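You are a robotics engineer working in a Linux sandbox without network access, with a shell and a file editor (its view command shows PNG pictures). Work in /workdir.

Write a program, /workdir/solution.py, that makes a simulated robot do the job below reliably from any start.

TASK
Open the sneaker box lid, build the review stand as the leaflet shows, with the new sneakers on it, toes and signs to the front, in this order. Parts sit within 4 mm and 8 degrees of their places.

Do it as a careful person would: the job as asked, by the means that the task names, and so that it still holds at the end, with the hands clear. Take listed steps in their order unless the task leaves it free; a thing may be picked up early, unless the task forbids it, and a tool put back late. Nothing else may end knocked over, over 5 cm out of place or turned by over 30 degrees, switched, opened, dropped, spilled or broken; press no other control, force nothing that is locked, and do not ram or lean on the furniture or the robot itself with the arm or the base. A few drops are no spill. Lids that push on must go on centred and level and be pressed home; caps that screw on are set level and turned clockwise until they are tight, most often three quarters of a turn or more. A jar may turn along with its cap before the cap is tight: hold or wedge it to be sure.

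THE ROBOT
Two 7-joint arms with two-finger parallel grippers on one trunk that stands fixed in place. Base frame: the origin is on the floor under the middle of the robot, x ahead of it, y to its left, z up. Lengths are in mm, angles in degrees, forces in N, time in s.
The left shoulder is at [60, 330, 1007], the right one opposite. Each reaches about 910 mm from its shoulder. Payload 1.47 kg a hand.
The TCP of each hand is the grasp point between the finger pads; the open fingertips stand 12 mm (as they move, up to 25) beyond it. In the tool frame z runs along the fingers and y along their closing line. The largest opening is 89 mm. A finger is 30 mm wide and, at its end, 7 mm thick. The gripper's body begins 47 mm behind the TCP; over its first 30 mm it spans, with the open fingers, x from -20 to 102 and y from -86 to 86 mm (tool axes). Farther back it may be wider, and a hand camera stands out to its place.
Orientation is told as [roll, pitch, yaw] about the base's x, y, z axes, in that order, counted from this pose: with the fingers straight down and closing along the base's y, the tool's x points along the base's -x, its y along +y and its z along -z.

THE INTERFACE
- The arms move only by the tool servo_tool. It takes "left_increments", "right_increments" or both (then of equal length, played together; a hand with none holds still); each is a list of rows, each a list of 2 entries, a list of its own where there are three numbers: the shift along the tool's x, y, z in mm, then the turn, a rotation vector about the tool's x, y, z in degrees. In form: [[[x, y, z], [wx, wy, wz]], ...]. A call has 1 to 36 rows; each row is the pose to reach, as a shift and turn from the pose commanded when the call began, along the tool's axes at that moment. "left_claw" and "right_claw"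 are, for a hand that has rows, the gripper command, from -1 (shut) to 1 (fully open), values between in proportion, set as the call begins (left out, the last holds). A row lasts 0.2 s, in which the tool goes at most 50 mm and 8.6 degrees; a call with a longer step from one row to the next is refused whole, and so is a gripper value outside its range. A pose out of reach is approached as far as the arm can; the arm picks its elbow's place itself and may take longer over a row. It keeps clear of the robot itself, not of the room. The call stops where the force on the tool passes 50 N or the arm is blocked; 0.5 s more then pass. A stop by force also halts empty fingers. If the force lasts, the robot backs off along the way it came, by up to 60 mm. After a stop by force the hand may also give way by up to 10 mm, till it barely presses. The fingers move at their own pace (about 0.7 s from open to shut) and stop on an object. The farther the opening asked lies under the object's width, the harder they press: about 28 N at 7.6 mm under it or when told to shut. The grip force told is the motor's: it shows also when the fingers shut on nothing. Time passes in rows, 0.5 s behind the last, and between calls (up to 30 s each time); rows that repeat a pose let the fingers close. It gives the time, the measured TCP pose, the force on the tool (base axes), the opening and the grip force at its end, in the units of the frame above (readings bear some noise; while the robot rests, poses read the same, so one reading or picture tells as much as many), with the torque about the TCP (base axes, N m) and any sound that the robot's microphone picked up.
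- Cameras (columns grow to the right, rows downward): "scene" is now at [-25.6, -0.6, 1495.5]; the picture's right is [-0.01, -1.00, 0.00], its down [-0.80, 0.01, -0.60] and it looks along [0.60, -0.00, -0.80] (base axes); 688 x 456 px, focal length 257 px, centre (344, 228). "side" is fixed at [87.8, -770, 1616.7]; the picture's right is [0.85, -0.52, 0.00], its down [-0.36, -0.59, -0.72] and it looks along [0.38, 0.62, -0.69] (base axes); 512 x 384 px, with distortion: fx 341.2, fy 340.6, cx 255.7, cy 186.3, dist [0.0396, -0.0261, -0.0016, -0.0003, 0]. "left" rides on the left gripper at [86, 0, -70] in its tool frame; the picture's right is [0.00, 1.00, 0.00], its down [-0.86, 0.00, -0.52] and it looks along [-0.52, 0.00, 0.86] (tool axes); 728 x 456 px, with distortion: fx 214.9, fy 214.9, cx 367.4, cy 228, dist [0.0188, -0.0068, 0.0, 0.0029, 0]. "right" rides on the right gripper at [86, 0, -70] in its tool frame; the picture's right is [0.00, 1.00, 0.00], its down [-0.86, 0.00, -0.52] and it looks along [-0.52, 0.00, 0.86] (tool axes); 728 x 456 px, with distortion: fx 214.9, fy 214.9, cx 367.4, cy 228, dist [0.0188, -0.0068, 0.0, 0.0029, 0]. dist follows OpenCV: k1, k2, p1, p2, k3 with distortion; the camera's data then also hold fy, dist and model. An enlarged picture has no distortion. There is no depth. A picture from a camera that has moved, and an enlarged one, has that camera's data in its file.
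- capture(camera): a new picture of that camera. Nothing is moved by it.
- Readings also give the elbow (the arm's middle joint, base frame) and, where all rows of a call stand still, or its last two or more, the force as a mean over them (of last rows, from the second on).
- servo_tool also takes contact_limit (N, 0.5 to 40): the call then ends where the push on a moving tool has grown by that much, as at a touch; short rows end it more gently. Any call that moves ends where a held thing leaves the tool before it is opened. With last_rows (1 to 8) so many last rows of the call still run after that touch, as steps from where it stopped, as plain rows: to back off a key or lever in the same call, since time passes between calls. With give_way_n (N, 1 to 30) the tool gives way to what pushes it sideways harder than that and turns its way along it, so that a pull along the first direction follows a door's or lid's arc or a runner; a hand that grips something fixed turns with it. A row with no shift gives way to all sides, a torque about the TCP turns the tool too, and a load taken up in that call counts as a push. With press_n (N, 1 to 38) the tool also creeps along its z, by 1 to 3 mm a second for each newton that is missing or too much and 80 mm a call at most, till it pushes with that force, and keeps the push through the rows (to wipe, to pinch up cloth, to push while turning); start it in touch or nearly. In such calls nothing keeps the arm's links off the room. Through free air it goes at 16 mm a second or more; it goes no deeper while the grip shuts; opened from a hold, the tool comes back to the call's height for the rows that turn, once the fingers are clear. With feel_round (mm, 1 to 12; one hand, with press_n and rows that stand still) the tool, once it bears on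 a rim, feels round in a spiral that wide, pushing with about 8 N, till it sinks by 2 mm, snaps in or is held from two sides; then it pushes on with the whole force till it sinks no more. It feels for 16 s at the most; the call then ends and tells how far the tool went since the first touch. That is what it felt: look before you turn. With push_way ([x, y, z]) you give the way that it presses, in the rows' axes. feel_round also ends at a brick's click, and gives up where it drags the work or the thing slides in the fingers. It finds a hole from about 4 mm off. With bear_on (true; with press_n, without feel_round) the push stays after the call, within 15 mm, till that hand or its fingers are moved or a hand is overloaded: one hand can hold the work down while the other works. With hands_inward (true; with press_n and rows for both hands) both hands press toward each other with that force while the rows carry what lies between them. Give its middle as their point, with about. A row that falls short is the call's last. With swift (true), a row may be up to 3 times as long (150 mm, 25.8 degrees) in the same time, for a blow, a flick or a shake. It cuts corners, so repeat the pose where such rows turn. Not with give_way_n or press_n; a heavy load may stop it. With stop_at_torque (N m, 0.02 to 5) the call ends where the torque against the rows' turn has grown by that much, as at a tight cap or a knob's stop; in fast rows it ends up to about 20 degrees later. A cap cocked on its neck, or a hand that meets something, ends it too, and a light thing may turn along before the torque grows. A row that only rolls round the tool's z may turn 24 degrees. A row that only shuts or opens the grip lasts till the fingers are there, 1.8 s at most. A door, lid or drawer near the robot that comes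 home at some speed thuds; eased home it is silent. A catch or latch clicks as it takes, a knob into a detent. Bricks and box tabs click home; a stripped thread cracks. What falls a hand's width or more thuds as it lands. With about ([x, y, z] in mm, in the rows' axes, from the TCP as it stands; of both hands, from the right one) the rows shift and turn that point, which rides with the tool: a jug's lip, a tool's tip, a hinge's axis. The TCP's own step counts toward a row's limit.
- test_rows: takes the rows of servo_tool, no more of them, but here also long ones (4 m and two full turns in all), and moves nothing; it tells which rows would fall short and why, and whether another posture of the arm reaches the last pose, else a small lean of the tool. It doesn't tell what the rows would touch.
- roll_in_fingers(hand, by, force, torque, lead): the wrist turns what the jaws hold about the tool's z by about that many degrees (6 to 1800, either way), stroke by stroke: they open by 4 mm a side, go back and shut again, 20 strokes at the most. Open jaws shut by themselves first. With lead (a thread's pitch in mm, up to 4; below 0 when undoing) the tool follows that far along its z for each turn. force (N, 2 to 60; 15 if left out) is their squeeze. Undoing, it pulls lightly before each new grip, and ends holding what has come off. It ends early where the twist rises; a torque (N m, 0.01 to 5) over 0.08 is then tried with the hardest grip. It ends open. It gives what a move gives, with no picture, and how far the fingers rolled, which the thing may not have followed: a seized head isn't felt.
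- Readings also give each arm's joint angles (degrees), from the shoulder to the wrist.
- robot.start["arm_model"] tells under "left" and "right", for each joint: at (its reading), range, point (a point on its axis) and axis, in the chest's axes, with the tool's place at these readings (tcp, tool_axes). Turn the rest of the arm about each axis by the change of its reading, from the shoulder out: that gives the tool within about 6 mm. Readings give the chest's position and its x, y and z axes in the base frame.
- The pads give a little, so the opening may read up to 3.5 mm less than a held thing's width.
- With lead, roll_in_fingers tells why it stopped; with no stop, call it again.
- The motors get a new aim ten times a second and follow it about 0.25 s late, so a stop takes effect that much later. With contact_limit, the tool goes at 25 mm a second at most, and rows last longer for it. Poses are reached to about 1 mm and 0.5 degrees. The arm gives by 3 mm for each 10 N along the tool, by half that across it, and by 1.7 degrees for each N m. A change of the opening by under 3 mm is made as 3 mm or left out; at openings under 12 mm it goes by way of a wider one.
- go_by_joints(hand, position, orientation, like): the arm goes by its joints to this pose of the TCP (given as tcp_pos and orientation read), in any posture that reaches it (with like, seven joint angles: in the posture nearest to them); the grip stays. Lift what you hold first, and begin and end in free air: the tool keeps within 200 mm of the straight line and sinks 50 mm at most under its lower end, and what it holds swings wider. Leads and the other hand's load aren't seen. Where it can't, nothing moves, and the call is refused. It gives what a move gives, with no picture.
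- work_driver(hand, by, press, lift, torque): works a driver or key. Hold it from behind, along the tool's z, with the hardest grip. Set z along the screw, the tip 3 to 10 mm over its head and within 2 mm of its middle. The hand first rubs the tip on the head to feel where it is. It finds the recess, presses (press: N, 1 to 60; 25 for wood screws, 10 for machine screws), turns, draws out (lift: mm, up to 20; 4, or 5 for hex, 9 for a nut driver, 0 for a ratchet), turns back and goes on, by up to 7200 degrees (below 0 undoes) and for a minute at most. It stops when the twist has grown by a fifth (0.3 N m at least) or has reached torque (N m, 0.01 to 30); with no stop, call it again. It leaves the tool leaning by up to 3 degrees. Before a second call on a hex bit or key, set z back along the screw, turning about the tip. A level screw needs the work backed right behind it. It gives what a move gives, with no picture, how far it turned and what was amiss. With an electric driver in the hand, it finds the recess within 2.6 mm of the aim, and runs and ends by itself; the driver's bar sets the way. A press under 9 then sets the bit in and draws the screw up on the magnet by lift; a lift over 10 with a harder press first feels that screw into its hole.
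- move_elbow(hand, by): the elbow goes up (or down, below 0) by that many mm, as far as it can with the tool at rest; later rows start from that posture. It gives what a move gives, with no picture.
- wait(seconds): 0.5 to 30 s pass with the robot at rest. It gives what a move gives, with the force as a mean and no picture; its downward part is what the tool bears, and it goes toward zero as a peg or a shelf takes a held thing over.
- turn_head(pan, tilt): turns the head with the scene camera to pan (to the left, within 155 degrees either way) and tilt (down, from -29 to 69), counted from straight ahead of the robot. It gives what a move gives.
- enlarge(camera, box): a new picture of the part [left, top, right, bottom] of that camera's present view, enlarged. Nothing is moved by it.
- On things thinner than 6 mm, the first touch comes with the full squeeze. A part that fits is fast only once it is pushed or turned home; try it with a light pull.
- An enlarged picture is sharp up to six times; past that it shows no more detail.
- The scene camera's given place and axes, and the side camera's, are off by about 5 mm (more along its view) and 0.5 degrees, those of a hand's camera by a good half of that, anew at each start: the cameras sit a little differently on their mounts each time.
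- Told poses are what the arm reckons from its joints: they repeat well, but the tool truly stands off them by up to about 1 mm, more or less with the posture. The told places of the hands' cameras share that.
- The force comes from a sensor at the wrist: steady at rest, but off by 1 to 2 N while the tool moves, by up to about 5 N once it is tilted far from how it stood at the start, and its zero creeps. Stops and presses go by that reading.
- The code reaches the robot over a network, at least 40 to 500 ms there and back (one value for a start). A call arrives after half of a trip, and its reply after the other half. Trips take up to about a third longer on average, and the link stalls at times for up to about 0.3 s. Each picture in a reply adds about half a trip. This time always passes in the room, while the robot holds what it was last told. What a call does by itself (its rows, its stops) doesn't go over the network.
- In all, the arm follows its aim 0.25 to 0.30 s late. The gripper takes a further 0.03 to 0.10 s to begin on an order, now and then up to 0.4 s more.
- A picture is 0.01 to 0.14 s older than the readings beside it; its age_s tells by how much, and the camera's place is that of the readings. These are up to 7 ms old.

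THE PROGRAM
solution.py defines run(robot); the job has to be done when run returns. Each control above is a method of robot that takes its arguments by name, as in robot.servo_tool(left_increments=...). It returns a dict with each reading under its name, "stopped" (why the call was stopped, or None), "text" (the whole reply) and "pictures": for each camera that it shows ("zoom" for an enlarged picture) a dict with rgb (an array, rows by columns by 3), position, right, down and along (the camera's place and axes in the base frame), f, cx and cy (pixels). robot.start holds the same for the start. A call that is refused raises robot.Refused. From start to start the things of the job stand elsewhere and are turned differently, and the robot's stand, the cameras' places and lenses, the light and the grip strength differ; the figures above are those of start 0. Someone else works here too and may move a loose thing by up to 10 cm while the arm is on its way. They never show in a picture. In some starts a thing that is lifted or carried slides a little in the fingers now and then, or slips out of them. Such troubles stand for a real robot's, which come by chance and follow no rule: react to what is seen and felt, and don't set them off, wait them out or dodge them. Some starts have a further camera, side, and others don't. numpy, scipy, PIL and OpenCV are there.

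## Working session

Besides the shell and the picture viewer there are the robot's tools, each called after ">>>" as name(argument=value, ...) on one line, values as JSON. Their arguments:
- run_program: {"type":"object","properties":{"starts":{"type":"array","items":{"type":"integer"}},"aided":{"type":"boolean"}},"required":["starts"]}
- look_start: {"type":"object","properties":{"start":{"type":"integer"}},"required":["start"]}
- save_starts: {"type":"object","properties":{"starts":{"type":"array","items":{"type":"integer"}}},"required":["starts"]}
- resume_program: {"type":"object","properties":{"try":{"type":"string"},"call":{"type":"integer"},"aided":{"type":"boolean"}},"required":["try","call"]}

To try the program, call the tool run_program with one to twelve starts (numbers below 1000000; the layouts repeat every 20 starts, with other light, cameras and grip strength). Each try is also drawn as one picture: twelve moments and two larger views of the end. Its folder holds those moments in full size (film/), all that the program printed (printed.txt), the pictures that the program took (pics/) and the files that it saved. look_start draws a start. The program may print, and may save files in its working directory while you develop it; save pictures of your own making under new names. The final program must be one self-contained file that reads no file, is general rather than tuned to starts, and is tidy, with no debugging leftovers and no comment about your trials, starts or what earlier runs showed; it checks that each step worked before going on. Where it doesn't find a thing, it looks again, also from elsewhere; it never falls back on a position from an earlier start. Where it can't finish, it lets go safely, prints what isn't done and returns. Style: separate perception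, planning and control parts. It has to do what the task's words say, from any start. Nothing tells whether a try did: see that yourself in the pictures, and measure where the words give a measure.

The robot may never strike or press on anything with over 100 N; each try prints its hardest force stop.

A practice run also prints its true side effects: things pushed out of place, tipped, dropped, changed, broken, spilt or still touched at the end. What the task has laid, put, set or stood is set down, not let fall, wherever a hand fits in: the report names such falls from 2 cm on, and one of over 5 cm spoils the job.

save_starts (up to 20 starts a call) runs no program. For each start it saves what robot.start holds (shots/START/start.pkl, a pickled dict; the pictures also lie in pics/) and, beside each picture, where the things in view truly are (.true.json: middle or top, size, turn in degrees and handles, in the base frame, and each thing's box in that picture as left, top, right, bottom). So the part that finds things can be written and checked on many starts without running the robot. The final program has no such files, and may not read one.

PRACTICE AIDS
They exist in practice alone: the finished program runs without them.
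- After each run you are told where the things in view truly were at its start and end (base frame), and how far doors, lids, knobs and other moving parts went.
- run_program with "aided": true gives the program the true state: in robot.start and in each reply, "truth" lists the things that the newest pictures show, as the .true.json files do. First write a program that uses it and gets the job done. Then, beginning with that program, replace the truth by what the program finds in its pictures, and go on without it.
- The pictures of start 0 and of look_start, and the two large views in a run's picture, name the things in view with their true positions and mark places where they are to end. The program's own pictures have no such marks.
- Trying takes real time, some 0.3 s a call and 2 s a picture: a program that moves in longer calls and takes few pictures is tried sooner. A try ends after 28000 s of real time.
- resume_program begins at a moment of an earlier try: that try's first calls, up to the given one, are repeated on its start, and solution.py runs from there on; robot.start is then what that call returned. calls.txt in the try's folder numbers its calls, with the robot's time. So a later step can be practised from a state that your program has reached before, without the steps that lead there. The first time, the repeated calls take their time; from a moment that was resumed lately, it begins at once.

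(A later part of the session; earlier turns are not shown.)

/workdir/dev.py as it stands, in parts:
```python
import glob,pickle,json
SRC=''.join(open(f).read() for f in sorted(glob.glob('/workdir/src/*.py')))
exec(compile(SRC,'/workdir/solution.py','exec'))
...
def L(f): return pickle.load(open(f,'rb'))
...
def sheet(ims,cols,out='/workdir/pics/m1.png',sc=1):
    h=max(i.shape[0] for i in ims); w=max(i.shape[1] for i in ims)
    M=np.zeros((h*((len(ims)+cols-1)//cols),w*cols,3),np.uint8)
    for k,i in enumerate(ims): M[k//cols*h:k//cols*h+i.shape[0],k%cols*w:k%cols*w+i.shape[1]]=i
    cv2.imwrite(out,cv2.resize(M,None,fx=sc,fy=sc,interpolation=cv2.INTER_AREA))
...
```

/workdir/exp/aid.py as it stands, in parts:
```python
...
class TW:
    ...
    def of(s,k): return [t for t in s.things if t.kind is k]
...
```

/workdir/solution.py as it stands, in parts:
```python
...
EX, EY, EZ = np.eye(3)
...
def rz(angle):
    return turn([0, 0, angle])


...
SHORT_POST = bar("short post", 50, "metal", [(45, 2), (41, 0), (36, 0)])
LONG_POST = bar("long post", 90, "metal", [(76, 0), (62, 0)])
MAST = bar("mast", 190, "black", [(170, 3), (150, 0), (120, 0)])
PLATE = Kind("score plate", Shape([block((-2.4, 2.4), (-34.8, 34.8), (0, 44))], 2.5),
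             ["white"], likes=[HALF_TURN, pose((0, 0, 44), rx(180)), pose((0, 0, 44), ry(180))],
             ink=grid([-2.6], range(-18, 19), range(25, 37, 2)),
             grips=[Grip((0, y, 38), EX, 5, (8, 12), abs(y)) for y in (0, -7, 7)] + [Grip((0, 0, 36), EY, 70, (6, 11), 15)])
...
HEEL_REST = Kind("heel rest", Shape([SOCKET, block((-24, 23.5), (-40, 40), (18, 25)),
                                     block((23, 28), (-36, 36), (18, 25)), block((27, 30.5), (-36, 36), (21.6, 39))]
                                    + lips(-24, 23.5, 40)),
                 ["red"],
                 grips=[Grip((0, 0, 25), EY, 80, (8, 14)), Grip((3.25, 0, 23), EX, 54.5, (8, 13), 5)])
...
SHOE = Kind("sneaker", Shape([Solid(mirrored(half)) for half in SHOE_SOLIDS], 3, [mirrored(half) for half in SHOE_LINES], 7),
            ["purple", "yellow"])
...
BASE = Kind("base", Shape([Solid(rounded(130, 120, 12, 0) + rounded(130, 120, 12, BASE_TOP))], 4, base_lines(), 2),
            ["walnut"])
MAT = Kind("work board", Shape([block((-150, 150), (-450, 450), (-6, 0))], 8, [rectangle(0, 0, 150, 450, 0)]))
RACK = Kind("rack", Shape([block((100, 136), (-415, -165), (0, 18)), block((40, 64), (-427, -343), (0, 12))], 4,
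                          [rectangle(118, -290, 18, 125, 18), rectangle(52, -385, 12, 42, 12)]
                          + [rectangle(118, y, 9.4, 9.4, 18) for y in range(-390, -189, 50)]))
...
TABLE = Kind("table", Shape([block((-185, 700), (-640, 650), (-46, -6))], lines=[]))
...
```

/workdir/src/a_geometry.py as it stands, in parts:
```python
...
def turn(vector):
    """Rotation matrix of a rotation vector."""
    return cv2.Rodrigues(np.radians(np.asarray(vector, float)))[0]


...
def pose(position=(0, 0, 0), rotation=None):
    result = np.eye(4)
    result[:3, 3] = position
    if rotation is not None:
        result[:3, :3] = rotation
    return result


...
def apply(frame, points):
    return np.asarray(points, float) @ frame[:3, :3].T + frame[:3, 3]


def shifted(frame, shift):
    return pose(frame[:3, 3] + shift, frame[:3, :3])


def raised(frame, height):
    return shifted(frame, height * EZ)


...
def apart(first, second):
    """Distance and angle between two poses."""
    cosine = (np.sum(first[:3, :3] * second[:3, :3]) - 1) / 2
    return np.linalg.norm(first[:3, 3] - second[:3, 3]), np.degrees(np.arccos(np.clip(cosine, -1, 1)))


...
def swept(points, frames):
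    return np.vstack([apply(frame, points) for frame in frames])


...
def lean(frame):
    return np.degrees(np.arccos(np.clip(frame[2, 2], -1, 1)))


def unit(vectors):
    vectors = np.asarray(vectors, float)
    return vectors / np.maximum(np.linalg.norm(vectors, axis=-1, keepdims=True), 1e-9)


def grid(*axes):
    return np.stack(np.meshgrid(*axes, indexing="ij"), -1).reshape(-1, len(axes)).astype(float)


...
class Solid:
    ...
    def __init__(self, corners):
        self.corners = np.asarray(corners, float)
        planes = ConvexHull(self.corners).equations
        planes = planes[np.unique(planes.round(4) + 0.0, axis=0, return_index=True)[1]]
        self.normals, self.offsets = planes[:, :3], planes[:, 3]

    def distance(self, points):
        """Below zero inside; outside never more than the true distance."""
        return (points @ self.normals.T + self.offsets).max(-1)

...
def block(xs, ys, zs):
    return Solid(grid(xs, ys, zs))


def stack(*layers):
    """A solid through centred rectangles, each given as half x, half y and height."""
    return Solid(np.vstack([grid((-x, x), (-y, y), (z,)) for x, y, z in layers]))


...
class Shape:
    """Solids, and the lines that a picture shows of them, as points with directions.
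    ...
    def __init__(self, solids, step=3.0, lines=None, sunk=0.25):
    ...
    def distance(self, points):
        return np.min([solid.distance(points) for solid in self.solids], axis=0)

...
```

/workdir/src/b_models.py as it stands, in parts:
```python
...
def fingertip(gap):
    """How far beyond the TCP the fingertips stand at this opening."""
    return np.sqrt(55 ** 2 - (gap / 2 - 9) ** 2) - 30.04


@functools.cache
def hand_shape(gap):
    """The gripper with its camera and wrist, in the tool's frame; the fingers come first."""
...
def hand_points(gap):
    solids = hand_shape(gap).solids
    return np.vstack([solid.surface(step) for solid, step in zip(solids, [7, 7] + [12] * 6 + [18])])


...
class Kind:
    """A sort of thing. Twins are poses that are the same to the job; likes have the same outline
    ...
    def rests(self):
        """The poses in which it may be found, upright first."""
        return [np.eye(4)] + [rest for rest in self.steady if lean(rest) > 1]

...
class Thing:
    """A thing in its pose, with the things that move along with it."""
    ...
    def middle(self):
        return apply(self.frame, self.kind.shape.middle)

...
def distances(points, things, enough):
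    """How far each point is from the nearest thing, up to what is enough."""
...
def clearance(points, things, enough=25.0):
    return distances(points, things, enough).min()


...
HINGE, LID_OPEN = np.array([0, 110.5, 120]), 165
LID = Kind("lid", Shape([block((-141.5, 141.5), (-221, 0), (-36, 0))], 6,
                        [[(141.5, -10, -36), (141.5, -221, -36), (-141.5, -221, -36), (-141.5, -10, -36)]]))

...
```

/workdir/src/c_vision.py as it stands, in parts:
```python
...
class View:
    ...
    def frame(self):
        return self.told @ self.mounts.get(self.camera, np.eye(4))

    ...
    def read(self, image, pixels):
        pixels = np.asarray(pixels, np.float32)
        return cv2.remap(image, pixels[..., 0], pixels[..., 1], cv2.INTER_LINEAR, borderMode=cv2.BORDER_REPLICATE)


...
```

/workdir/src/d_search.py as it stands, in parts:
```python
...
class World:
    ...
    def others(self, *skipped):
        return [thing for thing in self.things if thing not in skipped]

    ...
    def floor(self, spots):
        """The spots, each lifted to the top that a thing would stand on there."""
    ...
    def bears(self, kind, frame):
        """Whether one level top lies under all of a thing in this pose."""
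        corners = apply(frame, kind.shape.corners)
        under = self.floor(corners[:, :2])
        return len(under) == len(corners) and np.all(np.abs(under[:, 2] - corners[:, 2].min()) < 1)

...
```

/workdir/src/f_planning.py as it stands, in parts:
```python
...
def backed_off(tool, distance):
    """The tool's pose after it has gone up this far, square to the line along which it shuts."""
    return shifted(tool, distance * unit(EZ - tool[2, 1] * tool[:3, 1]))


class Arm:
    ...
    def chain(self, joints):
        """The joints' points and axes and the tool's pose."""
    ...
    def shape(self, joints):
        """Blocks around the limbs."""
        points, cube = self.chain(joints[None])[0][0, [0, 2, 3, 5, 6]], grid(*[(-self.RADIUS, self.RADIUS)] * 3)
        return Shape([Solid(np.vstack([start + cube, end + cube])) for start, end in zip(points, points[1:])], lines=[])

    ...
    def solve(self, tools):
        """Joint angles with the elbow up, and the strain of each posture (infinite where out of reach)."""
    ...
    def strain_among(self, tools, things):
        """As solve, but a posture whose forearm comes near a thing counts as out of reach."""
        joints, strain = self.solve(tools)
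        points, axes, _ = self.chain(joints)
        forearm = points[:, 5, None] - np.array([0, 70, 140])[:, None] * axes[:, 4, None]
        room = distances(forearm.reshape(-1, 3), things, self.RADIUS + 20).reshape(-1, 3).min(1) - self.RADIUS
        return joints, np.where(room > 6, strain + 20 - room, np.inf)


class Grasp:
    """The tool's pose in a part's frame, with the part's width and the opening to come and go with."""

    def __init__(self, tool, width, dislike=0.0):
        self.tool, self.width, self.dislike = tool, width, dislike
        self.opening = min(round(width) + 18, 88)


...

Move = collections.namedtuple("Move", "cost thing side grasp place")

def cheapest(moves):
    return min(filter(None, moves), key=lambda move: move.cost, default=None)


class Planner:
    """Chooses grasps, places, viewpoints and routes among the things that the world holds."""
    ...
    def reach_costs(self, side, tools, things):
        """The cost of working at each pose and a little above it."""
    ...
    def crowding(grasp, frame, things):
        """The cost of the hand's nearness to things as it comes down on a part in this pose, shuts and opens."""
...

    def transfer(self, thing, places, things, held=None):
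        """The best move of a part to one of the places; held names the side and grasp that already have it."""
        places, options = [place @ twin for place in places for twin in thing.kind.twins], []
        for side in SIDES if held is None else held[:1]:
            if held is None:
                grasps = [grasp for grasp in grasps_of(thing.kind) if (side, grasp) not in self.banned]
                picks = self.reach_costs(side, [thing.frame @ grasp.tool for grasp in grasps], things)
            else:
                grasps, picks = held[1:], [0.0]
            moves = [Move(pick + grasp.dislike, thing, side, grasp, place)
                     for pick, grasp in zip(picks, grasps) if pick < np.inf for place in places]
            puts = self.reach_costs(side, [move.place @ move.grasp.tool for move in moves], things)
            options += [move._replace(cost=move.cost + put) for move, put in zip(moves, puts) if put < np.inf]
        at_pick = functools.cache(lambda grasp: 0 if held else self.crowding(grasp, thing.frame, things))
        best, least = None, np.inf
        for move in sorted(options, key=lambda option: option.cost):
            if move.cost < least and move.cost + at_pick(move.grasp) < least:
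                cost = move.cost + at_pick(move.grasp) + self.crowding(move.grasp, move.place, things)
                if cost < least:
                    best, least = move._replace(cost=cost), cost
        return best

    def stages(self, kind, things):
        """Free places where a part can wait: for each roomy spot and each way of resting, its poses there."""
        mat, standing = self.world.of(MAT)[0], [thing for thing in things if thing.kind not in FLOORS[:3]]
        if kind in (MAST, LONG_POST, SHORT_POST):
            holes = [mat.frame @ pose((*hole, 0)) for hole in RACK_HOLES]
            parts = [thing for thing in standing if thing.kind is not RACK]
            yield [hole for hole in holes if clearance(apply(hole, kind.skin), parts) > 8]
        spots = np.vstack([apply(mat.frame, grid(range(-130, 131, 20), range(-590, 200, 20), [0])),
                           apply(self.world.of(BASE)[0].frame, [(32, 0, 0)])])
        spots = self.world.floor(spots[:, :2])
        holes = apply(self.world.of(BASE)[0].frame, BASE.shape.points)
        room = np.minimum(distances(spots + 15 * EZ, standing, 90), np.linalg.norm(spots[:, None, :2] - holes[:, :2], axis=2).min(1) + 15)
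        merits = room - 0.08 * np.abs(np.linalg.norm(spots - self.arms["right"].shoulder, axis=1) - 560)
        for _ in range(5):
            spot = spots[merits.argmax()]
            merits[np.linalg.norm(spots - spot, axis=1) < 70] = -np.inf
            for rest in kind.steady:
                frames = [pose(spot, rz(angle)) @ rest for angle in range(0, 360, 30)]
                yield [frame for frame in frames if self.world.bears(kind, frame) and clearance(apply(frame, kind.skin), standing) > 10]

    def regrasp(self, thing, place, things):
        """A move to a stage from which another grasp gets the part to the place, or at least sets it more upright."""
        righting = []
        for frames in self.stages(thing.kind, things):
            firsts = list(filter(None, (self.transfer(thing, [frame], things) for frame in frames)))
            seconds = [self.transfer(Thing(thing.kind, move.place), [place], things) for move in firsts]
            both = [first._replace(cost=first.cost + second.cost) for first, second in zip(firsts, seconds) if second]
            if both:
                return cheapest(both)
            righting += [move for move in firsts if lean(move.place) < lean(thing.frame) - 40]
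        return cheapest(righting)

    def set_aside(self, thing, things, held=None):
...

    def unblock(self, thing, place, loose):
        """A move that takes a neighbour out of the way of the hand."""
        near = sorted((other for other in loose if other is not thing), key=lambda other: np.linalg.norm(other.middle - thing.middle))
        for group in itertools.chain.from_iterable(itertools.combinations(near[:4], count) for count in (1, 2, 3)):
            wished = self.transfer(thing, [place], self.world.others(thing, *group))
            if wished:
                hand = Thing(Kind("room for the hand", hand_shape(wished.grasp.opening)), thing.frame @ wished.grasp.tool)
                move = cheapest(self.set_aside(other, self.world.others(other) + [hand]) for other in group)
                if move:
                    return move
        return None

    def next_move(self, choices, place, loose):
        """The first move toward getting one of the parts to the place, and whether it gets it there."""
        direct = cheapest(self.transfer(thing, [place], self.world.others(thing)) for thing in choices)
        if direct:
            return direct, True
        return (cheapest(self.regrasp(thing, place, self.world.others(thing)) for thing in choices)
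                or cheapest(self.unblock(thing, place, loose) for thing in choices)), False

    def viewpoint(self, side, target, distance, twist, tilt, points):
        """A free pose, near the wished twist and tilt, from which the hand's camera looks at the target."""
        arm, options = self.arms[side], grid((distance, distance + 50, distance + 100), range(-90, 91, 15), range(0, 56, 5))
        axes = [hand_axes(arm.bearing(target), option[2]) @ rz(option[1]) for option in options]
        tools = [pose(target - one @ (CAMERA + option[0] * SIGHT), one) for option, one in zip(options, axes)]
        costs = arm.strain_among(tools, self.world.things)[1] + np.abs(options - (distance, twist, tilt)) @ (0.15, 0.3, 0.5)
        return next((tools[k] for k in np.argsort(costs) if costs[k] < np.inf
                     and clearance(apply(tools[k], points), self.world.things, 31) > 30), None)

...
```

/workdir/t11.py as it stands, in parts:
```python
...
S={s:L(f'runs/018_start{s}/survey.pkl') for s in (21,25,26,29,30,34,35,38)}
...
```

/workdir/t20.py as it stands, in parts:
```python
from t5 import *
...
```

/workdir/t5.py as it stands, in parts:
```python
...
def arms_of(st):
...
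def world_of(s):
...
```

```bash
cd /workdir; cat > ed.py <<'E'
def sub(p,a,b):
    p=[f for f in __import__('glob').glob('/workdir/src/*.py') if f.split('/')[-1].startswith(p+'_')][0]
    s=open(p).read(); assert s.count(a)==1,(p,a,s.count(a)); open(p,'w').write(s.replace(a,b))
def swap(p,start,end,new):
    p=[f for f in __import__('glob').glob('/workdir/src/*.py') if f.split('/')[-1].startswith(p+'_')][0]
    s=open(p).read(); assert s.count(start)==1,(start,s.count(start)); i=s.index(start); j=s.index(end,i+len(start)) if end else len(s)
    open(p,'w').write(s[:i]+new+s[j:])
E
python3 - <<'E'
import sys; sys.path.insert(0,'/workdir')
from ed import *
sub('b','''LID = Kind("lid", Shape([block((-141.5, 141.5), (-221, 0), (-36, 0))], 6,
''','''LID = Kind("lid", Shape([block((-141.5, 141.5), (-221, 0), (-3, 0)), block((-141.5, 141.5), (-221, -218), (-36, 0))]
                        + [block((x, x + 3), (-221, 0), (-36, 0)) for x in (-141.5, 138.5)], 6,
''')
swap('f','@functools.cache\ndef grasps_of','Move = collections','''def pinched_area(kind, tool, width):
    """How much of the part lies between the pads, in square millimetres."""
    pad = grid(np.arange(-14, 15, 2), [0], fingertip(width) - np.arange(1, 30, 2))
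    return 4 * np.sum(kind.shape.distance(apply(tool, pad)) < 0)


@functools.cache
def grasps_of(kind):
    """All grasps of a kind of part, with shallower ones for when it lies on its side."""
    grasps, lying = [], [rest @ twin for rest in kind.rests[1:] for twin in kind.twins]
    lying = [rest for k, rest in enumerate(lying) if not any(np.allclose(rest[2], other[2]) for other in lying[:k])]
    for grip in kind.grips:
        angles = range(0, 360, 15) if grip.way_in is None else [grip.way_in]
        for angle, side, depth in itertools.product(angles, (1, -1), grip.depths):
            approach = turn(angle * grip.axis) @ unit(grip.axis[2] * grip.axis - EZ)
            axes = np.c_[np.cross(side * grip.axis, approach), side * grip.axis, approach]
            tool = pose(grip.point - (fingertip(grip.width) - depth) * approach, axes)
            grasp = Grasp(tool, grip.width, grip.dislike + 0.6 * (max(grip.depths) - depth))
            points = apply(tool, hand_points(grasp.opening))
            if grip.way_in is not None or kind.shape.distance(points).min() > 3:
                grasps.append(grasp)
                for rest in lying if depth == min(grip.depths) else ():
                    lift = 3.5 - apply(rest, points)[:, 2].min()
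                    shallow = shifted(tool, lift * rest[2, :3])
                    if lift > 0 and approach @ rest[2, :3] < -0.6 and pinched_area(kind, shallow, grip.width) > 40:
                        grasps.append(Grasp(shallow, grip.width, grip.dislike + 1500 / pinched_area(kind, shallow, grip.width)))
    return grasps


''')
sub('f','''        righting = []
        for frames in self.stages(thing.kind, things):''','''        righting = []
        if not all(self.can_hold(one, things) for one in (thing, Thing(thing.kind, place))):
            return None
        for frames in self.stages(thing.kind, things):''')
sub('f','''    def stages(self''','''    def can_hold(self, thing, things):
        return self.transfer(thing, [thing.frame], things)

    def stages(self''')
swap('f','    def unblock(','    def next_move','''    def unblock(self, thing, place, loose):
        """A move that takes a neighbour out of the way of the hand."""
        near = sorted((other for other in loose if other is not thing), key=lambda other: np.linalg.norm(other.middle - thing.middle))
        for group in itertools.chain.from_iterable(itertools.combinations(near[:4], count) for count in (1, 2, 3)):
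            things = self.world.others(thing, *group)
            wished = self.transfer(thing, [place], things) or self.regrasp(thing, place, things)
            if wished:
                room = Thing(Kind("room for the hand", hand_shape(wished.grasp.opening)), thing.frame @ wished.grasp.tool)
                moves = [self.set_aside(other, self.world.others(other) + [room]) for other in group
                         if self.crowding(wished.grasp, thing.frame, [other]) == np.inf]
                if moves and all(moves):
                    return cheapest(moves)
        return None

''')
E
cat >> t20.py <<'E'
s=2; A=arms_of(L(f'shots/{s}/start.pkl')); W,X,Y=world_of(s); t=W.of(SHOE)[0]; tool=t.frame@grasps_of(SHOE)[2].tool
for g in grasps_of(SHOE)[:4]: print(A['left'].solve([t.frame@g.tool]), A['left'].strain_among([t.frame@g.tool],W.others(t))[1])
print([len(grasps_of(k)) for k in PARTS])
E
python3 t20.py | cut -c1-200
```

```text
[65.9  23.98 62.68] 6 [8.67] [('open box', -1.1), ('lid', -1.5)]
[ 65.9  -23.98  62.68] 6 [6.6] [('open box', 5.2), ('lid', 7.6)]
[71.14 23.08 66.32] 16 [inf] [('open box', -1.0), ('lid', -1.4)]
[ 71.14 -23.08  66.32] 16 [inf] [('open box', 8.2), ('lid', 7.5)]
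[76.57 22.23 69.25] 30 [inf] [('open box', -1.2), ('lid', -1.4)]
[ 76.57 -22.23  69.25] 30 [inf] [('open box', 7.9), ('sneaker', 11.7), ('lid', 8.1)]
[77.06 22.18 72.18] 40 [inf] [('open box', -0.6), ('lid', -1.3)]
[ 77.06 -22.18  72.18] 40 [inf] [('open box', 8.7), ('sneaker', 10.6), ('lid', 8.3)]
[65.9  23.98 62.68] 6 [1.38] [('open box', 5.2)]
[ 65.9  -23.98  62.68] 6 [1.38] [('open box', -0.9)]
[71.14 23.08 66.32] 16 [6.9] [('open box', 9.2)]
[ 71.14 -23.08  66.32] 16 [inf] [('open box', -1.1)]
[76.57 22.23 69.25] 30 [35.78] [('open box', 9.7), ('sneaker', 11.7)]
[ 76.57 -22.23  69.25] 30 [30.39] [('open box', -1.2)]
[77.06 22.18 72.18] 40 [inf] [('open box', 10.1), ('sneaker', 10.8)]
[ 77.06 -22.18  72.18] 40 [inf] [('open box', -1.2)]
15 [ 760. -457.  718.] [-0.36  0.93  0.  ] 190
(1.1, 22, 0, 7.8, [('mast', 1.1), ('work board', 2.3), ('table', 1.6)])
(1.1, 22, 0, 7.8, [('mast', 1.1), ('work board', 2.3), ('table', 1.6)])
(1.1, 22, 0, np.float64(3.826530612244898), [('mast', 1.1), ('work board', 2.6), ('table', 3.5)])
(1.1, 22, 0, np.float64(3.826530612244898), [('mast', 1.1), ('work board', 2.6), ('table', 3.5)])
(-4.4, 25, 0, 4.2, [('mast', 1.1), ('work board', -1.4), ('table', -4.4)])
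(-4.4, 25, 0, 4.2, [('mast', 1.1), ('work board', -1.4), ('table', -4.4)])
18 [ 752. -253.  718.] [-0.02 -1.    0.  ] 158
(1.0, 6, 0, np.float64(4.518072289156627), [('long post', 3.1), ('long post', 1.0), ('work board', 1.0), ('table', 3.5)])
(1.0, 6, 0, np.float64(4.518072289156627), [('long post', 3.1), ('long post', 1.0), ('work board', 1.0), ('table', 3.5)])
(1.0, 6, 0, np.float64(3.826530612244898), [('long post', 3.1), ('long post', 2.3), ('work board', 1.0), ('table', 3.5)])
(1.0, 6, 0, np.float64(3.826530612244898), [('long post', 3.1), ('long post', 2.3), ('work board', 1.0), ('table', 3.5)])
(0.3, 6, 0, 7.8, [('long post', 3.1), ('long post', 2.3), ('work board', 0.3), ('table', 1.6)])
(0.2, 6, 0, 7.8, [('long post', 3.1), ('long post', 1.0), ('work board', 0.2), ('table', 1.6)])
14 [ 827. -515.  718.] [ 0.97 -0.26  0.  ] 60
(-3.5, 12, 30, np.float64(11.363636363636363), [('long post', -1.9), ('heel rest', -3.5), ('mast', -3.5), ('work board', -0.6), ('table', 3.5), ('rack', 2.0)])
(-4.2, 12, 30, np.float64(19.045454545454547), [('long post', -1.5), ('heel rest', -3.5), ('mast', -4.2), ('work board', -2.5), ('table', 3.5), ('rack', -1.0)])
(-5.2, 11, 30, np.float64(8.522727272727273), [('long post', -2.7), ('heel rest', -3.5), ('mast', -5.2), ('work board', 2.9), ('table', 3.5), ('rack', 4.0)])
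(-5.3, 24, 45, np.float64(10.416666666666666), [('long post', -2.5), ('heel rest', -3.3), ('mast', -5.3), ('table', 3.5)])
(-5.3, 12, 30, 9.8, [('long post', -1.5), ('heel rest', -3.2), ('mast', -4.2), ('work board', -2.5), ('table', -5.3), ('rack', -4.7)])
(-5.3, 12, 30, 7.8, [('long post', -2.2), ('heel rest', -3.3), ('mast', -3.5), ('work board', -2.5), ('table', -5.3), ('rack', -0.9)])
(array([[   4.63,   22.25,   -0.89,  121.44,   -8.71,   36.48, -174.68]]), array([inf])) [inf]
(array([[  4.62,  22.26,  -0.89, 121.42,  -8.71,  36.48,   5.31]]), array([0.])) [7.29]
(array([[   5.22,   22.42,    0.92,  121.43,    8.72,   35.37, -175.51]]), array([inf])) [inf]
(array([[  5.22,  22.43,   0.92, 121.42,   8.72,  35.37,   4.48]]), array([0.])) [5.23]
[28, 219, 108, 394, 1448, 1136, 2016]
```

```bash
cd /workdir; python3 - <<'E'
import sys; sys.path.insert(0,'/workdir')
from ed import *
sub('f','''    def __init__(self, tool, width, dislike=0.0):
        self.tool, self.width, self.dislike = tool, width, dislike
        self.opening = min(round(width) + 18, 88)''','''    def __init__(self, tool, width, dislike=0.0, play=18):
        self.tool, self.width, self.dislike = tool, width, dislike
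        self.opening = min(round(width) + play, 88)''')
sub('f','''                    if lift > 0 and approach @ rest[2, :3] < -0.6 and pinched_area(kind, shallow, grip.width) > 40:
                        grasps.append(Grasp(shallow, grip.width, grip.dislike + 1500 / pinched_area(kind, shallow, grip.width)))''',
'''                    area = pinched_area(kind, shallow, grip.width) if lift > 0 and approach @ rest[2, :3] < -0.6 else 0
                    if area > 40:
                        grasps.append(Grasp(shallow, grip.width, grip.dislike + 1500 / area, play=10))''')
E
cat > t20.py <<'E'
from t5 import *
s=2; A=arms_of(L(f'shots/{s}/start.pkl')); W,X,Y=world_of(s); t=W.of(SHOE)[0]
for g in grasps_of(SHOE)[1::4]:
  for z in (0,55):
    T=raised(t.frame@g.tool,z); j,c=A['left'].solve([T]); print(j,c,A['left'].strain_among([T],W.others(t))[1],np.array(apart(A['left'].chain(j)[2][0],T)))
E
python3 t20.py;  (timeout 500 python3 t5.py p 1 3 7 13 19 > /tmp/o1 2>&1 &  timeout 500 python3 t5.py p 15 18 14 12 10 > /tmp/o2 2>&1; wait); cat /tmp/o1 /tmp/o2
```

```text
[[  4.62  22.26  -0.89 121.42  -8.71  36.48   5.31]] [0.] [7.29] [0. 0.]
[[  4.48  15.81  -0.48 119.99  -7.7   44.32   4.04]] [0.] [0.] [0. 0.]
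[[  4.67  17.86  -2.7  133.86 -15.74  13.46  10.83]] [4.61] [inf] [0.01 0.  ]
[[  3.59   9.83  -0.78 133.27 -12.01  22.05   7.16]] [1.18] [1.18] [0. 0.]
[[ 15.6   19.59  -9.65 143.21  11.24 -12.71 -11.24]] [19.41] [inf] [0.04 0.  ]
[[  5.48   9.38  -8.68 141.29 -39.82  -1.28  30.35]] [13.69] [26.67] [0.11 0.  ]
[[  6.21  23.15  -1.11 147.49   7.15 -30.95  -9.64]] [29.27] [inf] [0. 0.]
[[  7.84  11.62  -1.6  149.11  12.38 -21.24 -14.31]] [26.36] [inf] [0.01 0.  ]
1 [600.  90.] scor:R25/14 shor:L23/30 shor:R60/45 long:R7/14 long:R7/14 heel:L13/14 heel:----- toe :L0/0 toe :R4/0 snea:L12/5 snea:L11/15 mast:R27/30 titl:R40/45 20s
3 [600. -10.] scor:R38/14 shor:R30/14 shor:----- long:R7/14 long:R7/14 heel:R19/14 heel:R24/14 toe :R0/0 toe :R0/0 snea:L12/5 snea:L15/15 mast:R14/14 titl:R25/45 85s
7 [600. -60.] scor:R20/14 shor:R29/14 shor:R50/45 long:R7/14 long:R7/14 heel:R15/14 heel:R0/0 toe :R0/0 toe :R22/30 snea:L16/15 snea:L22/30 mast:R11/14 titl:R22/45 4s
13 [600.  40.] scor:R20/14 shor:R26/30 shor:R70/59 long:R7/14 long:R7/14 heel:L26/30 heel:----- toe :R0/0 toe :R0/0 snea:L12/5 snea:L10/15 mast:R23/30 titl:R31/45 22s
19 [600.  40.] scor:R20/14 shor:R22/30 shor:R32/30 long:R7/14 long:R7/14 heel:R18/30 heel:R21/14 toe :R0/0 toe :R0/0 snea:L12/5 snea:L10/15 mast:R23/30 titl:R31/45 3s
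15 [565. -46.] scor:R20/14 shor:R22/30 shor:----- long:R0/0 long:R0/0 heel:R8/0 heel:R7/0 toe :R0/0 toe :R1/0 snea:L16/5 snea:L12/15 mast:R7/14 titl:R13/14 396s
```

```bash
cd /workdir; cat > t20.py <<'E'
from t5 import *
s=2; A=arms_of(L(f'shots/{s}/start.pkl')); W,X,Y=world_of(s); t=W.of(SHOE)[0]
g=grasps_of(SHOE)[5]; T=t.frame@g.tool; j,c=A['left'].solve([T]); p,a,_=A['left'].chain(j); print(T,p[0])
for o in W.things: print(o.kind.name,distances(p[0,5:6],[o],100))
E
python3 t20.py
```

```text
[[  0.96  -0.1    0.27 566.14]
 [ -0.12  -0.99   0.07 310.08]
 [  0.26  -0.1   -0.96 785.32]
 [  0.     0.     0.     1.  ]] [[  60.1   330.   1006.7 ]
 [  60.1   330.   1006.7 ]
 [ 149.64  322.63 1285.63]
 [ 199.54  321.07 1269.5 ]
 [ 430.18  316.43 1004.69]
 [ 430.18  316.43 1004.69]
 [ 526.26  300.02  929.36]]
base [100.]
short post [100.]
short post [100.]
heel rest [100.]
toe rest [100.]
long post [100.]
long post [100.]
heel rest [100.]
toe rest [100.]
mast [100.]
title sign [100.]
score plate [100.]
open box [100.]
work board [100.]
table [100.]
what stands behind [100.]
rack [100.]
leaflet [100.]
sneaker [100.]
sneaker [100.]
lid [100.]
```

```bash
cd /workdir; python3 - <<'E'
import sys; sys.path.insert(0,'/workdir')
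from ed import *
sub('f','''        points, axes, _ = self.chain(joints)
        forearm = points[:, 5, None] - np.array([0, 70, 140])[:, None] * axes[:, 4, None]
''','''        points = self.chain(joints)[0]
        forearm = np.stack([points[:, 5] + share * (points[:, 3] - points[:, 5]) for share in (0, 0.2, 0.4)], 1)
''')
E
cat > t20.py <<'E'
from t5 import *
for s,k,pick in ((3,SHORT_POST,'far'),(1,HEEL_REST,'far'),(13,HEEL_REST,'far'),(15,SHORT_POST,'ly'),(18,SHORT_POST,'ly'),(14,SHORT_POST,'ly')):
  A=arms_of(L(f'shots/{s}/start.pkl')); W,X,Y=world_of(s); P=Planner(A,W)
  if k is HEEL_REST: W.things=[t for t in W.things if t.kind not in (LONG_POST,SHORT_POST,PLATE)]
  t=max(W.of(k),key=lambda t:t.middle[0] if pick=='far' else lean(t.frame)); G=grasps_of(k); fixed=[o for o in W.others(t) if o.kind not in PARTS]
  c=P.reach_costs('right',[t.frame@g.tool for g in G],fixed); c2=P.reach_costs('right',[t.frame@g.tool for g in G],W.others(t)); print(s,t.middle,t.frame[:3,2],(c<np.inf).sum(),(c2<np.inf).sum())
  r={}
  for g,ci,cj in zip(G,c,c2):
    tool=t.frame@g.tool
    if ci<np.inf and abs(tool[2,1])<.1:
      pts=swept(hand_points(g.opening), [backed_off(tool, z) for z in (0, 20, 45)])
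      key=(round(180-lean(tool)),round(np.degrees(np.arctan2(tool[1,2]+1e-3*tool[1,0],tool[0,2]+1e-3*tool[0,0]))))
      r.setdefault(key,[]).append((round(float(clearance(pts,fixed,4)),1),round(float(clearance(pts,W.others(t))),1),round(ci),cj<np.inf,round(g.dislike),[(o.kind.name,round(float(clearance(pts,[o])),1)) for o in W.others(t) if clearance(pts,[o])<2.5]))
  for key in sorted(r): print('  ',key,*max(r[key]))
E
python3 t20.py
```

```text
3 [ 834. -309.  735.] [0. 0. 1.] 342 342
   (30, -55) 4.0 -1.6 24 True 10 [('long post', -1.6)]
   (30, 35) 4.0 2.8 8 True 10 []
   (45, -55) 4.0 -4.6 18 True 25 [('long post', -4.6)]
   (45, 35) 4.0 -4.2 13 True 25 [('long post', -4.2), ('long post', -3.7), ('score plate', -0.1)]
   (60, -55) 4.0 -5.6 22 True 9 [('long post', -5.6)]
   (60, 35) 4.0 -5.0 15 True 19 [('long post', -2.1), ('long post', -5.0)]
   (75, -55) -6.3 -6.8 38 True 0 [('long post', -6.8), ('work board', -0.9), ('rack', -6.3)]
   (75, 35) -6.6 -6.6 30 True 11 [('long post', 0.1), ('long post', -5.7), ('score plate', -0.2), ('rack', -6.6)]
1 [ 842. -326.  729.] [0. 0. 1.] 12 9
   (15, 14) 4.0 -6.4 23 True 16 [('mast', -6.4)]
   (30, 14) 4.0 -4.1 23 True 4 [('mast', -4.1)]
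   (45, 14) 4.0 -6.1 23 True 0 [('mast', -6.1)]
   (60, 14) -3.0 -6.7 38 False 8 [('mast', -6.7), ('table', 1.0), ('rack', -3.0)]
13 [ 843. -299.  729.] [0. 0. 1.] 12 12
   (30, 30) 4.0 -6.8 10 True 5 [('mast', -6.8)]
   (45, 30) 4.0 -6.9 16 True 8 [('mast', -6.9)]
   (60, 30) -2.8 -3.1 35 True 8 [('mast', -3.1), ('rack', -2.8)]
15 [ 760. -457.  718.] [-0.36  0.93  0.  ] 242 190
   (0, -69) 3.1 1.1 22 True 4 [('mast', 1.1)]
   (0, 111) 3.1 1.1 22 True 4 [('mast', 1.1)]
   (15, -69) 3.1 -5.2 7 True 9 [('mast', -5.2)]
   (30, -69) 3.1 -5.8 8 True 8 [('long post', -5.8), ('mast', -5.1)]
   (45, -69) 3.2 -7.6 11 True 12 [('mast', -7.6)]
   (60, -69) -8.6 -8.6 15 True 10 [('long post', -4.1), ('long post', -6.6), ('mast', -6.3), ('work board', -1.6), ('table', -8.6), ('rack', -7.3)]
   (75, -69) -18.8 -18.8 24 False 2 [('long post', -4.9), ('long post', -5.5), ('mast', -0.5), ('title sign', -3.4), ('work board', -2.9), ('table', -18.8), ('rack', -8.9)]
18 [ 752. -253.  718.] [-0.02 -1.    0.  ] 234 158
   (0, -91) 3.1 2.3 6 True 4 [('long post', 2.3)]
   (0, 89) 3.1 2.3 6 True 4 [('long post', 2.3)]
   (15, -91) 3.1 -1.1 15 True 9 [('long post', -1.1)]
   (15, 89) 3.1 -4.3 8 True 11 [('long post', -4.3)]
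   (30, 89) 3.0 -1.2 14 True 19 [('long post', -1.2), ('mast', -0.2)]
   (45, 89) 2.7 -5.9 21 False 12 [('short post', -5.9), ('long post', -5.3)]
14 [ 827. -515.  718.] [ 0.97 -0.26  0.  ] 78 60
   (15, -15) 2.2 -6.5 20 True 6 [('heel rest', -2.6), ('mast', -6.5), ('work board', 2.2)]
   (30, -15) 3.1 -7.0 13 True 11 [('heel rest', -3.3), ('mast', -7.0)]
   (45, -15) 3.2 -5.3 24 True 10 [('long post', -2.5), ('heel rest', -3.0), ('mast', -5.3)]
   (60, -15) -8.6 -8.6 43 False 10 [('long post', -2.7), ('heel rest', -3.4), ('mast', -6.9), ('title sign', 1.9), ('score plate', -0.4), ('table', -8.6), ('rack', -2.8)]
```

```bash
cd /workdir; python3 - <<'E'
import sys; sys.path.insert(0,'/workdir')
from ed import *
swap('f','    def transfer(self','    def viewpoint','''    def picks(self, thing, things):
        """The ways to take a part as it stands, as moves without a place."""
        crowding, moves = functools.cache(lambda grasp: self.crowding(grasp, thing.frame, things)), []
        for side in SIDES:
            grasps = [grasp for grasp in grasps_of(thing.kind) if (side, grasp) not in self.banned]
            costs = self.reach_costs(side, [thing.frame @ grasp.tool for grasp in grasps], things)
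            moves += [Move(cost + grasp.dislike + crowding(grasp), thing, side, grasp, None)
                      for cost, grasp in zip(costs, grasps) if cost < np.inf and crowding(grasp) < np.inf]
        return moves

    def transfer(self, picks, places, things):
        """The best move that begins with one of the picks and ends at one of the places."""
        options = []
        for side in SIDES:
            moves = [pick._replace(place=place @ twin) for pick in picks if pick.side == side
                     for place in places for twin in pick.thing.kind.twins]
            costs = self.reach_costs(side, [move.place @ move.grasp.tool for move in moves], things)
            options += [move._replace(cost=move.cost + cost) for move, cost in zip(moves, costs) if cost < np.inf]
        best, least = None, np.inf
        for move in sorted(options, key=lambda option: option.cost):
            if move.cost < least:
                cost = move.cost + self.crowding(move.grasp, move.place, things)
                if cost < least:
                    best, least = move._replace(cost=cost), cost
        return best

    def stages(self, kind, things):
        """Free places where a part can wait: for each roomy spot and each way of resting, its poses there."""
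        mat, base = (self.world.of(floor)[0].frame for floor in (MAT, BASE))
        standing = [thing for thing in things if thing.kind not in (TABLE, MAT, BASE)]
        if kind in (MAST, LONG_POST, SHORT_POST):
            parts = [thing for thing in standing if thing.kind is not RACK]
            holes = [mat @ pose((*hole, 0)) for hole in RACK_HOLES]
            yield [hole for hole in holes if clearance(apply(hole, kind.skin), parts) > 8]
        spots = np.vstack([apply(mat, grid(range(-130, 131, 20), range(-590, 200, 20), [0])), apply(base, [(32, 0, 0)])])
        spots = self.world.floor(spots[:, :2])
        to_rims = np.linalg.norm(spots[:, None, :2] - apply(base, BASE.shape.points)[:, :2], axis=2).min(1)
        merits = (np.minimum(distances(spots + 15 * EZ, standing, 90), to_rims + 15)
                  - 0.08 * np.abs(np.linalg.norm(spots - self.arms["right"].shoulder, axis=1) - 560))
        for _ in range(5):
            spot = spots[merits.argmax()]
            merits[np.linalg.norm(spots - spot, axis=1) < 70] = -np.inf
            for rest in kind.steady:
                frames = [pose(spot, rz(angle)) @ rest for angle in range(0, 360, 30)]
                yield [frame for frame in frames
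                       if self.world.bears(kind, frame) and clearance(apply(frame, kind.skin), standing) > 10]

    def set_aside(self, picks, things):
        """A move to any place where the part can wait."""
        stages = self.stages(picks[0].thing.kind, things) if picks else []
        return next(filter(None, (self.transfer(picks, frames, things) for frames in stages)), None)

    def regrasp(self, picks, place, things):
        """A move to a stage from which another grasp gets the part to the place, or which at least rights it a little."""
        if not picks or not self.picks(Thing(picks[0].thing.kind, place), things):
            return None
        thing, righting = picks[0].thing, []
        for frames in self.stages(thing.kind, things):
            firsts = sorted(filter(None, (self.transfer(picks, [frame], things) for frame in frames)), key=lambda move: move.cost)
            seconds = (self.transfer(self.picks(Thing(thing.kind, move.place), things), [place], things) for move in firsts)
            pairs = (first._replace(cost=first.cost + second.cost) for first, second in zip(firsts, seconds) if second)
            best = cheapest(itertools.islice(pairs, 4))
            if best:
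                return best
            righting += [move for move in firsts if lean(move.place) < lean(thing.frame) - 40]
        return cheapest(righting)

    def unblock(self, thing, loose):
        """A move that takes a neighbour out of the hand's way to the part."""
        neighbours = [other for other in loose if other is not thing]
        options = []
        for pick in self.picks(thing, self.world.others(*loose)):
            blockers = [other for other in neighbours if self.crowding(pick.grasp, thing.frame, [other]) == np.inf]
            options.append((pick.cost + 30 * len(blockers), pick, blockers))
        for _, pick, blockers in sorted((option for option in options if option[2]), key=lambda option: option[0])[:6]:
            room = Thing(Kind("room for the hand", hand_shape(pick.grasp.opening)), thing.frame @ pick.grasp.tool)
            moves = [self.set_aside(self.picks(other, self.world.others(other)), self.world.others(other) + [room])
                     for other in blockers]
            if all(moves):
                return cheapest(moves)
        return None

    def next_move(self, choices, place, loose):
        """The first move toward getting one of the parts to the place, and whether it gets it there."""
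        starts = [(self.picks(thing, self.world.others(thing)), self.world.others(thing)) for thing in choices]
        direct = cheapest(self.transfer(picks, [place], things) for picks, things in starts)
        if direct:
            return direct, True
        return (cheapest(self.regrasp(picks, place, things) for picks, things in starts)
                or cheapest(self.unblock(thing, loose) for thing in choices)), False

''')
E
(timeout 500 python3 t5.py p 1 3 13 > /tmp/o1 2>&1 &  timeout 500 python3 t5.py p 15 18 14 > /tmp/o2 2>&1; wait); cat /tmp/o1 /tmp/o2
```

```text
1 [600.  90.] scor:R25/14 shor:L23/30 shor:R60/45 long:R7/14 long:R7/14 heel:L13/14 *mast:R7/14 *heel:R56/30 heel:R22/14 toe :L0/0 toe :R4/0 snea:L10/15 snea:L8/15 mast:R25/30 titl:R40/45 7s
3 [600. -10.] scor:R38/14 shor:R30/14 *long:R92/59 shor:R24/30 long:R7/14 long:R7/14 heel:R19/14 heel:R24/14 toe :R0/0 toe :R0/0 snea:L10/15 snea:L13/15 mast:R14/14 titl:R25/45 9s
13 [600.  40.] scor:R20/14 shor:R26/30 shor:R70/59 long:R7/14 long:R7/14 heel:L26/30 *mast:R7/14 heel:R26/30 toe :R0/0 toe :R0/0 snea:L10/15 snea:L8/15 mast:R22/30 titl:R31/45 6s
15 [565. -46.] scor:R20/14 shor:R22/30 *mast:R0/0 *shor:R122/14 shor:R67/45 long:R0/0 long:R7/14 heel:R8/0 heel:R7/0 toe :R0/0 toe :R1/0 snea:L12/5 snea:L12/15 mast:R7/14 titl:R13/14 18s
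18 [565.  44.] scor:R20/14 shor:R19/14 *long:R20/14 *shor:R59/75 shor:R4/0 long:R1/0 long:R0/0 heel:L11/14 heel:R3/0 toe :L0/0 toe :R2/0 snea:L12/5 snea:L10/15 mast:R14/14 titl:R21/30 17s
14 [ 600. -110.] scor:R31/14 shor:R26/14 shor:----- long:R7/14 long:R7/14 heel:R9/0 *mast:R10/14 heel:R32/30 toe :R0/0 toe :R0/0 snea:L10/15 snea:L33/40 mast:R9/14 titl:R19/30 8s
```

```bash
cd /workdir; python3 - <<'E'
import sys; sys.path.insert(0,'/workdir')
from ed import *
sub('f','if all(moves):','if any(moves):')
E
sed -i 's/for _ in range(5):/for _ in range(7):/' t5.py
(timeout 500 python3 t5.py p 0 2 4 5 6 7 8 9 > /tmp/o1 2>&1 &  timeout 500 python3 t5.py p 14 10 11 12 16 17 19 > /tmp/o2 2>&1; wait); cat /tmp/o1 /tmp/o2
```

```text
0 [504. -48.] scor:R20/14 shor:R13/14 shor:R15/0 long:R0/0 long:R0/0 heel:R2/0 heel:R7/0 toe :R5/0 toe :R8/0 snea:L12/5 snea:L9/15 mast:R0/0 titl:R0/0 9s
2 [495. -60.] scor:R20/14 shor:R4/0 shor:R4/0 long:R0/0 long:R0/0 heel:R0/0 heel:R2/0 toe :R5/0 toe :L10/14 snea:L12/5 snea:R10/15 mast:R0/0 titl:R0/0 10s
4 [495.  40.] scor:R20/14 shor:R7/0 shor:R12/0 long:R0/0 long:R0/0 heel:R11/0 heel:R8/0 toe :L0/0 toe :R12/14 snea:L12/5 snea:L12/5 mast:R0/0 titl:R7/14 11s
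5 [ 555. -112.] scor:R39/30 shor:R26/15 shor:R28/30 long:R0/0 long:R0/0 heel:R0/0 heel:R0/0 toe :R1/0 toe :R2/0 snea:L11/15 snea:L22/30 mast:R7/15 titl:R5/0 5s
6 [545.  90.] *heel:R0/0 scor:R20/14 shor:R22/30 shor:R36/30 long:R3/0 long:R0/0 heel:L0/0 heel:R5/0 toe :R0/0 toe :R9/0 snea:L12/5 snea:L11/15 mast:R18/30 titl:R22/30 9s
7 [600. -60.] scor:R20/14 shor:R29/14 shor:R50/45 long:R7/14 long:R7/14 heel:R15/14 heel:R0/0 toe :R0/0 toe :R22/30 snea:L10/15 snea:L22/30 mast:R11/14 titl:R22/45 6s
8 [545. -10.] scor:R20/14 shor:R12/0 shor:R4/0 long:R0/0 long:R0/0 heel:R9/0 heel:R16/0 toe :L0/0 toe :R0/0 snea:L12/5 snea:L10/15 mast:R7/0 titl:R11/14 10s
9 [545. -10.] scor:R20/14 shor:R13/14 shor:R9/0 long:R0/0 long:R0/0 heel:R9/0 heel:R7/0 toe :R2/0 toe :R7/0 snea:L12/5 snea:L10/15 mast:R7/0 titl:R11/14 10s
14 [ 600. -110.] scor:R31/14 shor:R26/14 *mast:R10/14 *long:R7/14 shor:----- long:R0/0 long:R30/14 heel:R9/0 heel:R32/30 toe :R0/0 toe :R0/0 snea:L10/15 snea:L33/40 mast:R9/14 titl:R19/30 8s
10 [600.  38.] scor:R34/30 shor:R26/30 shor:R36/30 long:R7/15 long:R7/15 heel:L26/30 heel:R15/15 toe :R0/0 toe :R0/0 snea:L10/15 snea:L8/15 mast:R23/30 titl:R31/45 6s
11 [495.  90.] scor:R20/14 shor:L4/0 shor:R11/0 long:R0/0 long:R0/0 heel:R11/14 heel:R6/0 toe :L0/0 toe :R0/0 snea:L12/5 snea:L12/5 mast:R7/14 titl:L7/14 12s
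12 [600. -60.] scor:R20/14 shor:R13/14 shor:R5/0 long:R7/14 long:R7/14 heel:R17/14 heel:R8/0 toe :R0/0 toe :R0/0 snea:L10/15 snea:L22/30 mast:R11/14 titl:R22/45 7s
16 [455. -12.] scor:R20/14 shor:R4/0 shor:R18/0 long:R0/0 long:R0/0 heel:R1/0 heel:R2/0 toe :L0/0 toe :R15/0 snea:L12/5 snea:L12/15 mast:R0/0 titl:R0/0 10s
17 [521. -55.] scor:R20/14 shor:R4/0 shor:R26/14 long:R0/0 long:R0/0 heel:R1/0 heel:R5/0 toe :R0/0 toe :R8/0 snea:L12/5 snea:L9/15 mast:R0/0 titl:R2/0 9s
19 [600.  40.] scor:R20/14 shor:R22/30 shor:R32/30 long:R7/14 long:R7/14 heel:R18/30 heel:R21/14 toe :R0/0 toe :R0/0 snea:L10/15 snea:L8/15 mast:R23/30 titl:R31/45 5s
```

```bash
cd /workdir; cat > t20.py <<'E'
from t5 import *
for s,k,pick in ((14,SHORT_POST,'ly'),(14,HEEL_REST,'far')):
  A=arms_of(L(f'shots/{s}/start.pkl')); W,X,Y=world_of(s); P=Planner(A,W)
  W.things=[t for t in W.things if t.kind not in (LONG_POST,MAST,PLATE)]
  t=max(W.of(k),key=lambda t:t.middle[0] if pick=='far' else lean(t.frame)); G=grasps_of(k); fixed=[o for o in W.others(t) if o.kind not in PARTS]
  c=P.reach_costs('right',[t.frame@g.tool for g in G],fixed); c2=P.reach_costs('right',[t.frame@g.tool for g in G],W.others(t)); print(s,t.middle,t.frame[:3,2],(c<np.inf).sum(),(c2<np.inf).sum())
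  r={}
  for g,ci,cj in zip(G,c,c2):
    tool=t.frame@g.tool
    if ci<np.inf and abs(tool[2,1])<.1:
      pts=swept(hand_points(g.opening), [backed_off(tool, z) for z in (0, 20, 45)])
      key=(round(180-lean(tool)),round(np.degrees(np.arctan2(tool[1,2]+1e-3*tool[1,0],tool[0,2]+1e-3*tool[0,0]))))
      r.setdefault(key,[]).append((round(float(clearance(pts,fixed,2.5)),1),round(float(clearance(pts,W.others(t))),1),round(ci),cj<np.inf,round(g.dislike),[(o.kind.name,round(float(clearance(pts,[o])),1)) for o in W.others(t) if clearance(pts,[o])<2.5]))
  for key in sorted(r): print('  ',key,*max(r[key]))
from t11 import S
sheet([cv2.resize(S[34][0][n]['rgb'][...,::-1],None,fx=1,fy=1) for n in ('sur0','sur1')],2)
E
python3 t20.py
```

```text
14 [ 827. -515.  718.] [ 0.97 -0.26  0.  ] 78 60
   (15, -15) 2.2 -2.6 20 True 6 [('heel rest', -2.6), ('work board', 2.2)]
   (30, -15) 2.5 -3.1 11 True 9 [('heel rest', -3.1)]
   (45, -15) 2.5 -2.9 24 True 10 [('heel rest', -2.9)]
   (60, -15) -8.6 -8.6 43 False 10 [('heel rest', -3.4), ('title sign', 1.9), ('table', -8.6), ('rack', -2.8)]
14 [ 824. -569.  729.] [0. 0. 1.] 12 12
   (30, 6) 2.5 1.2 14 True 4 [('short post', 1.2)]
   (45, 6) 2.5 -1.0 18 True 4 [('short post', -1.0)]
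   (60, 6) 1.8 -2.4 36 True 4 [('short post', -2.4), ('rack', 1.8)]
```

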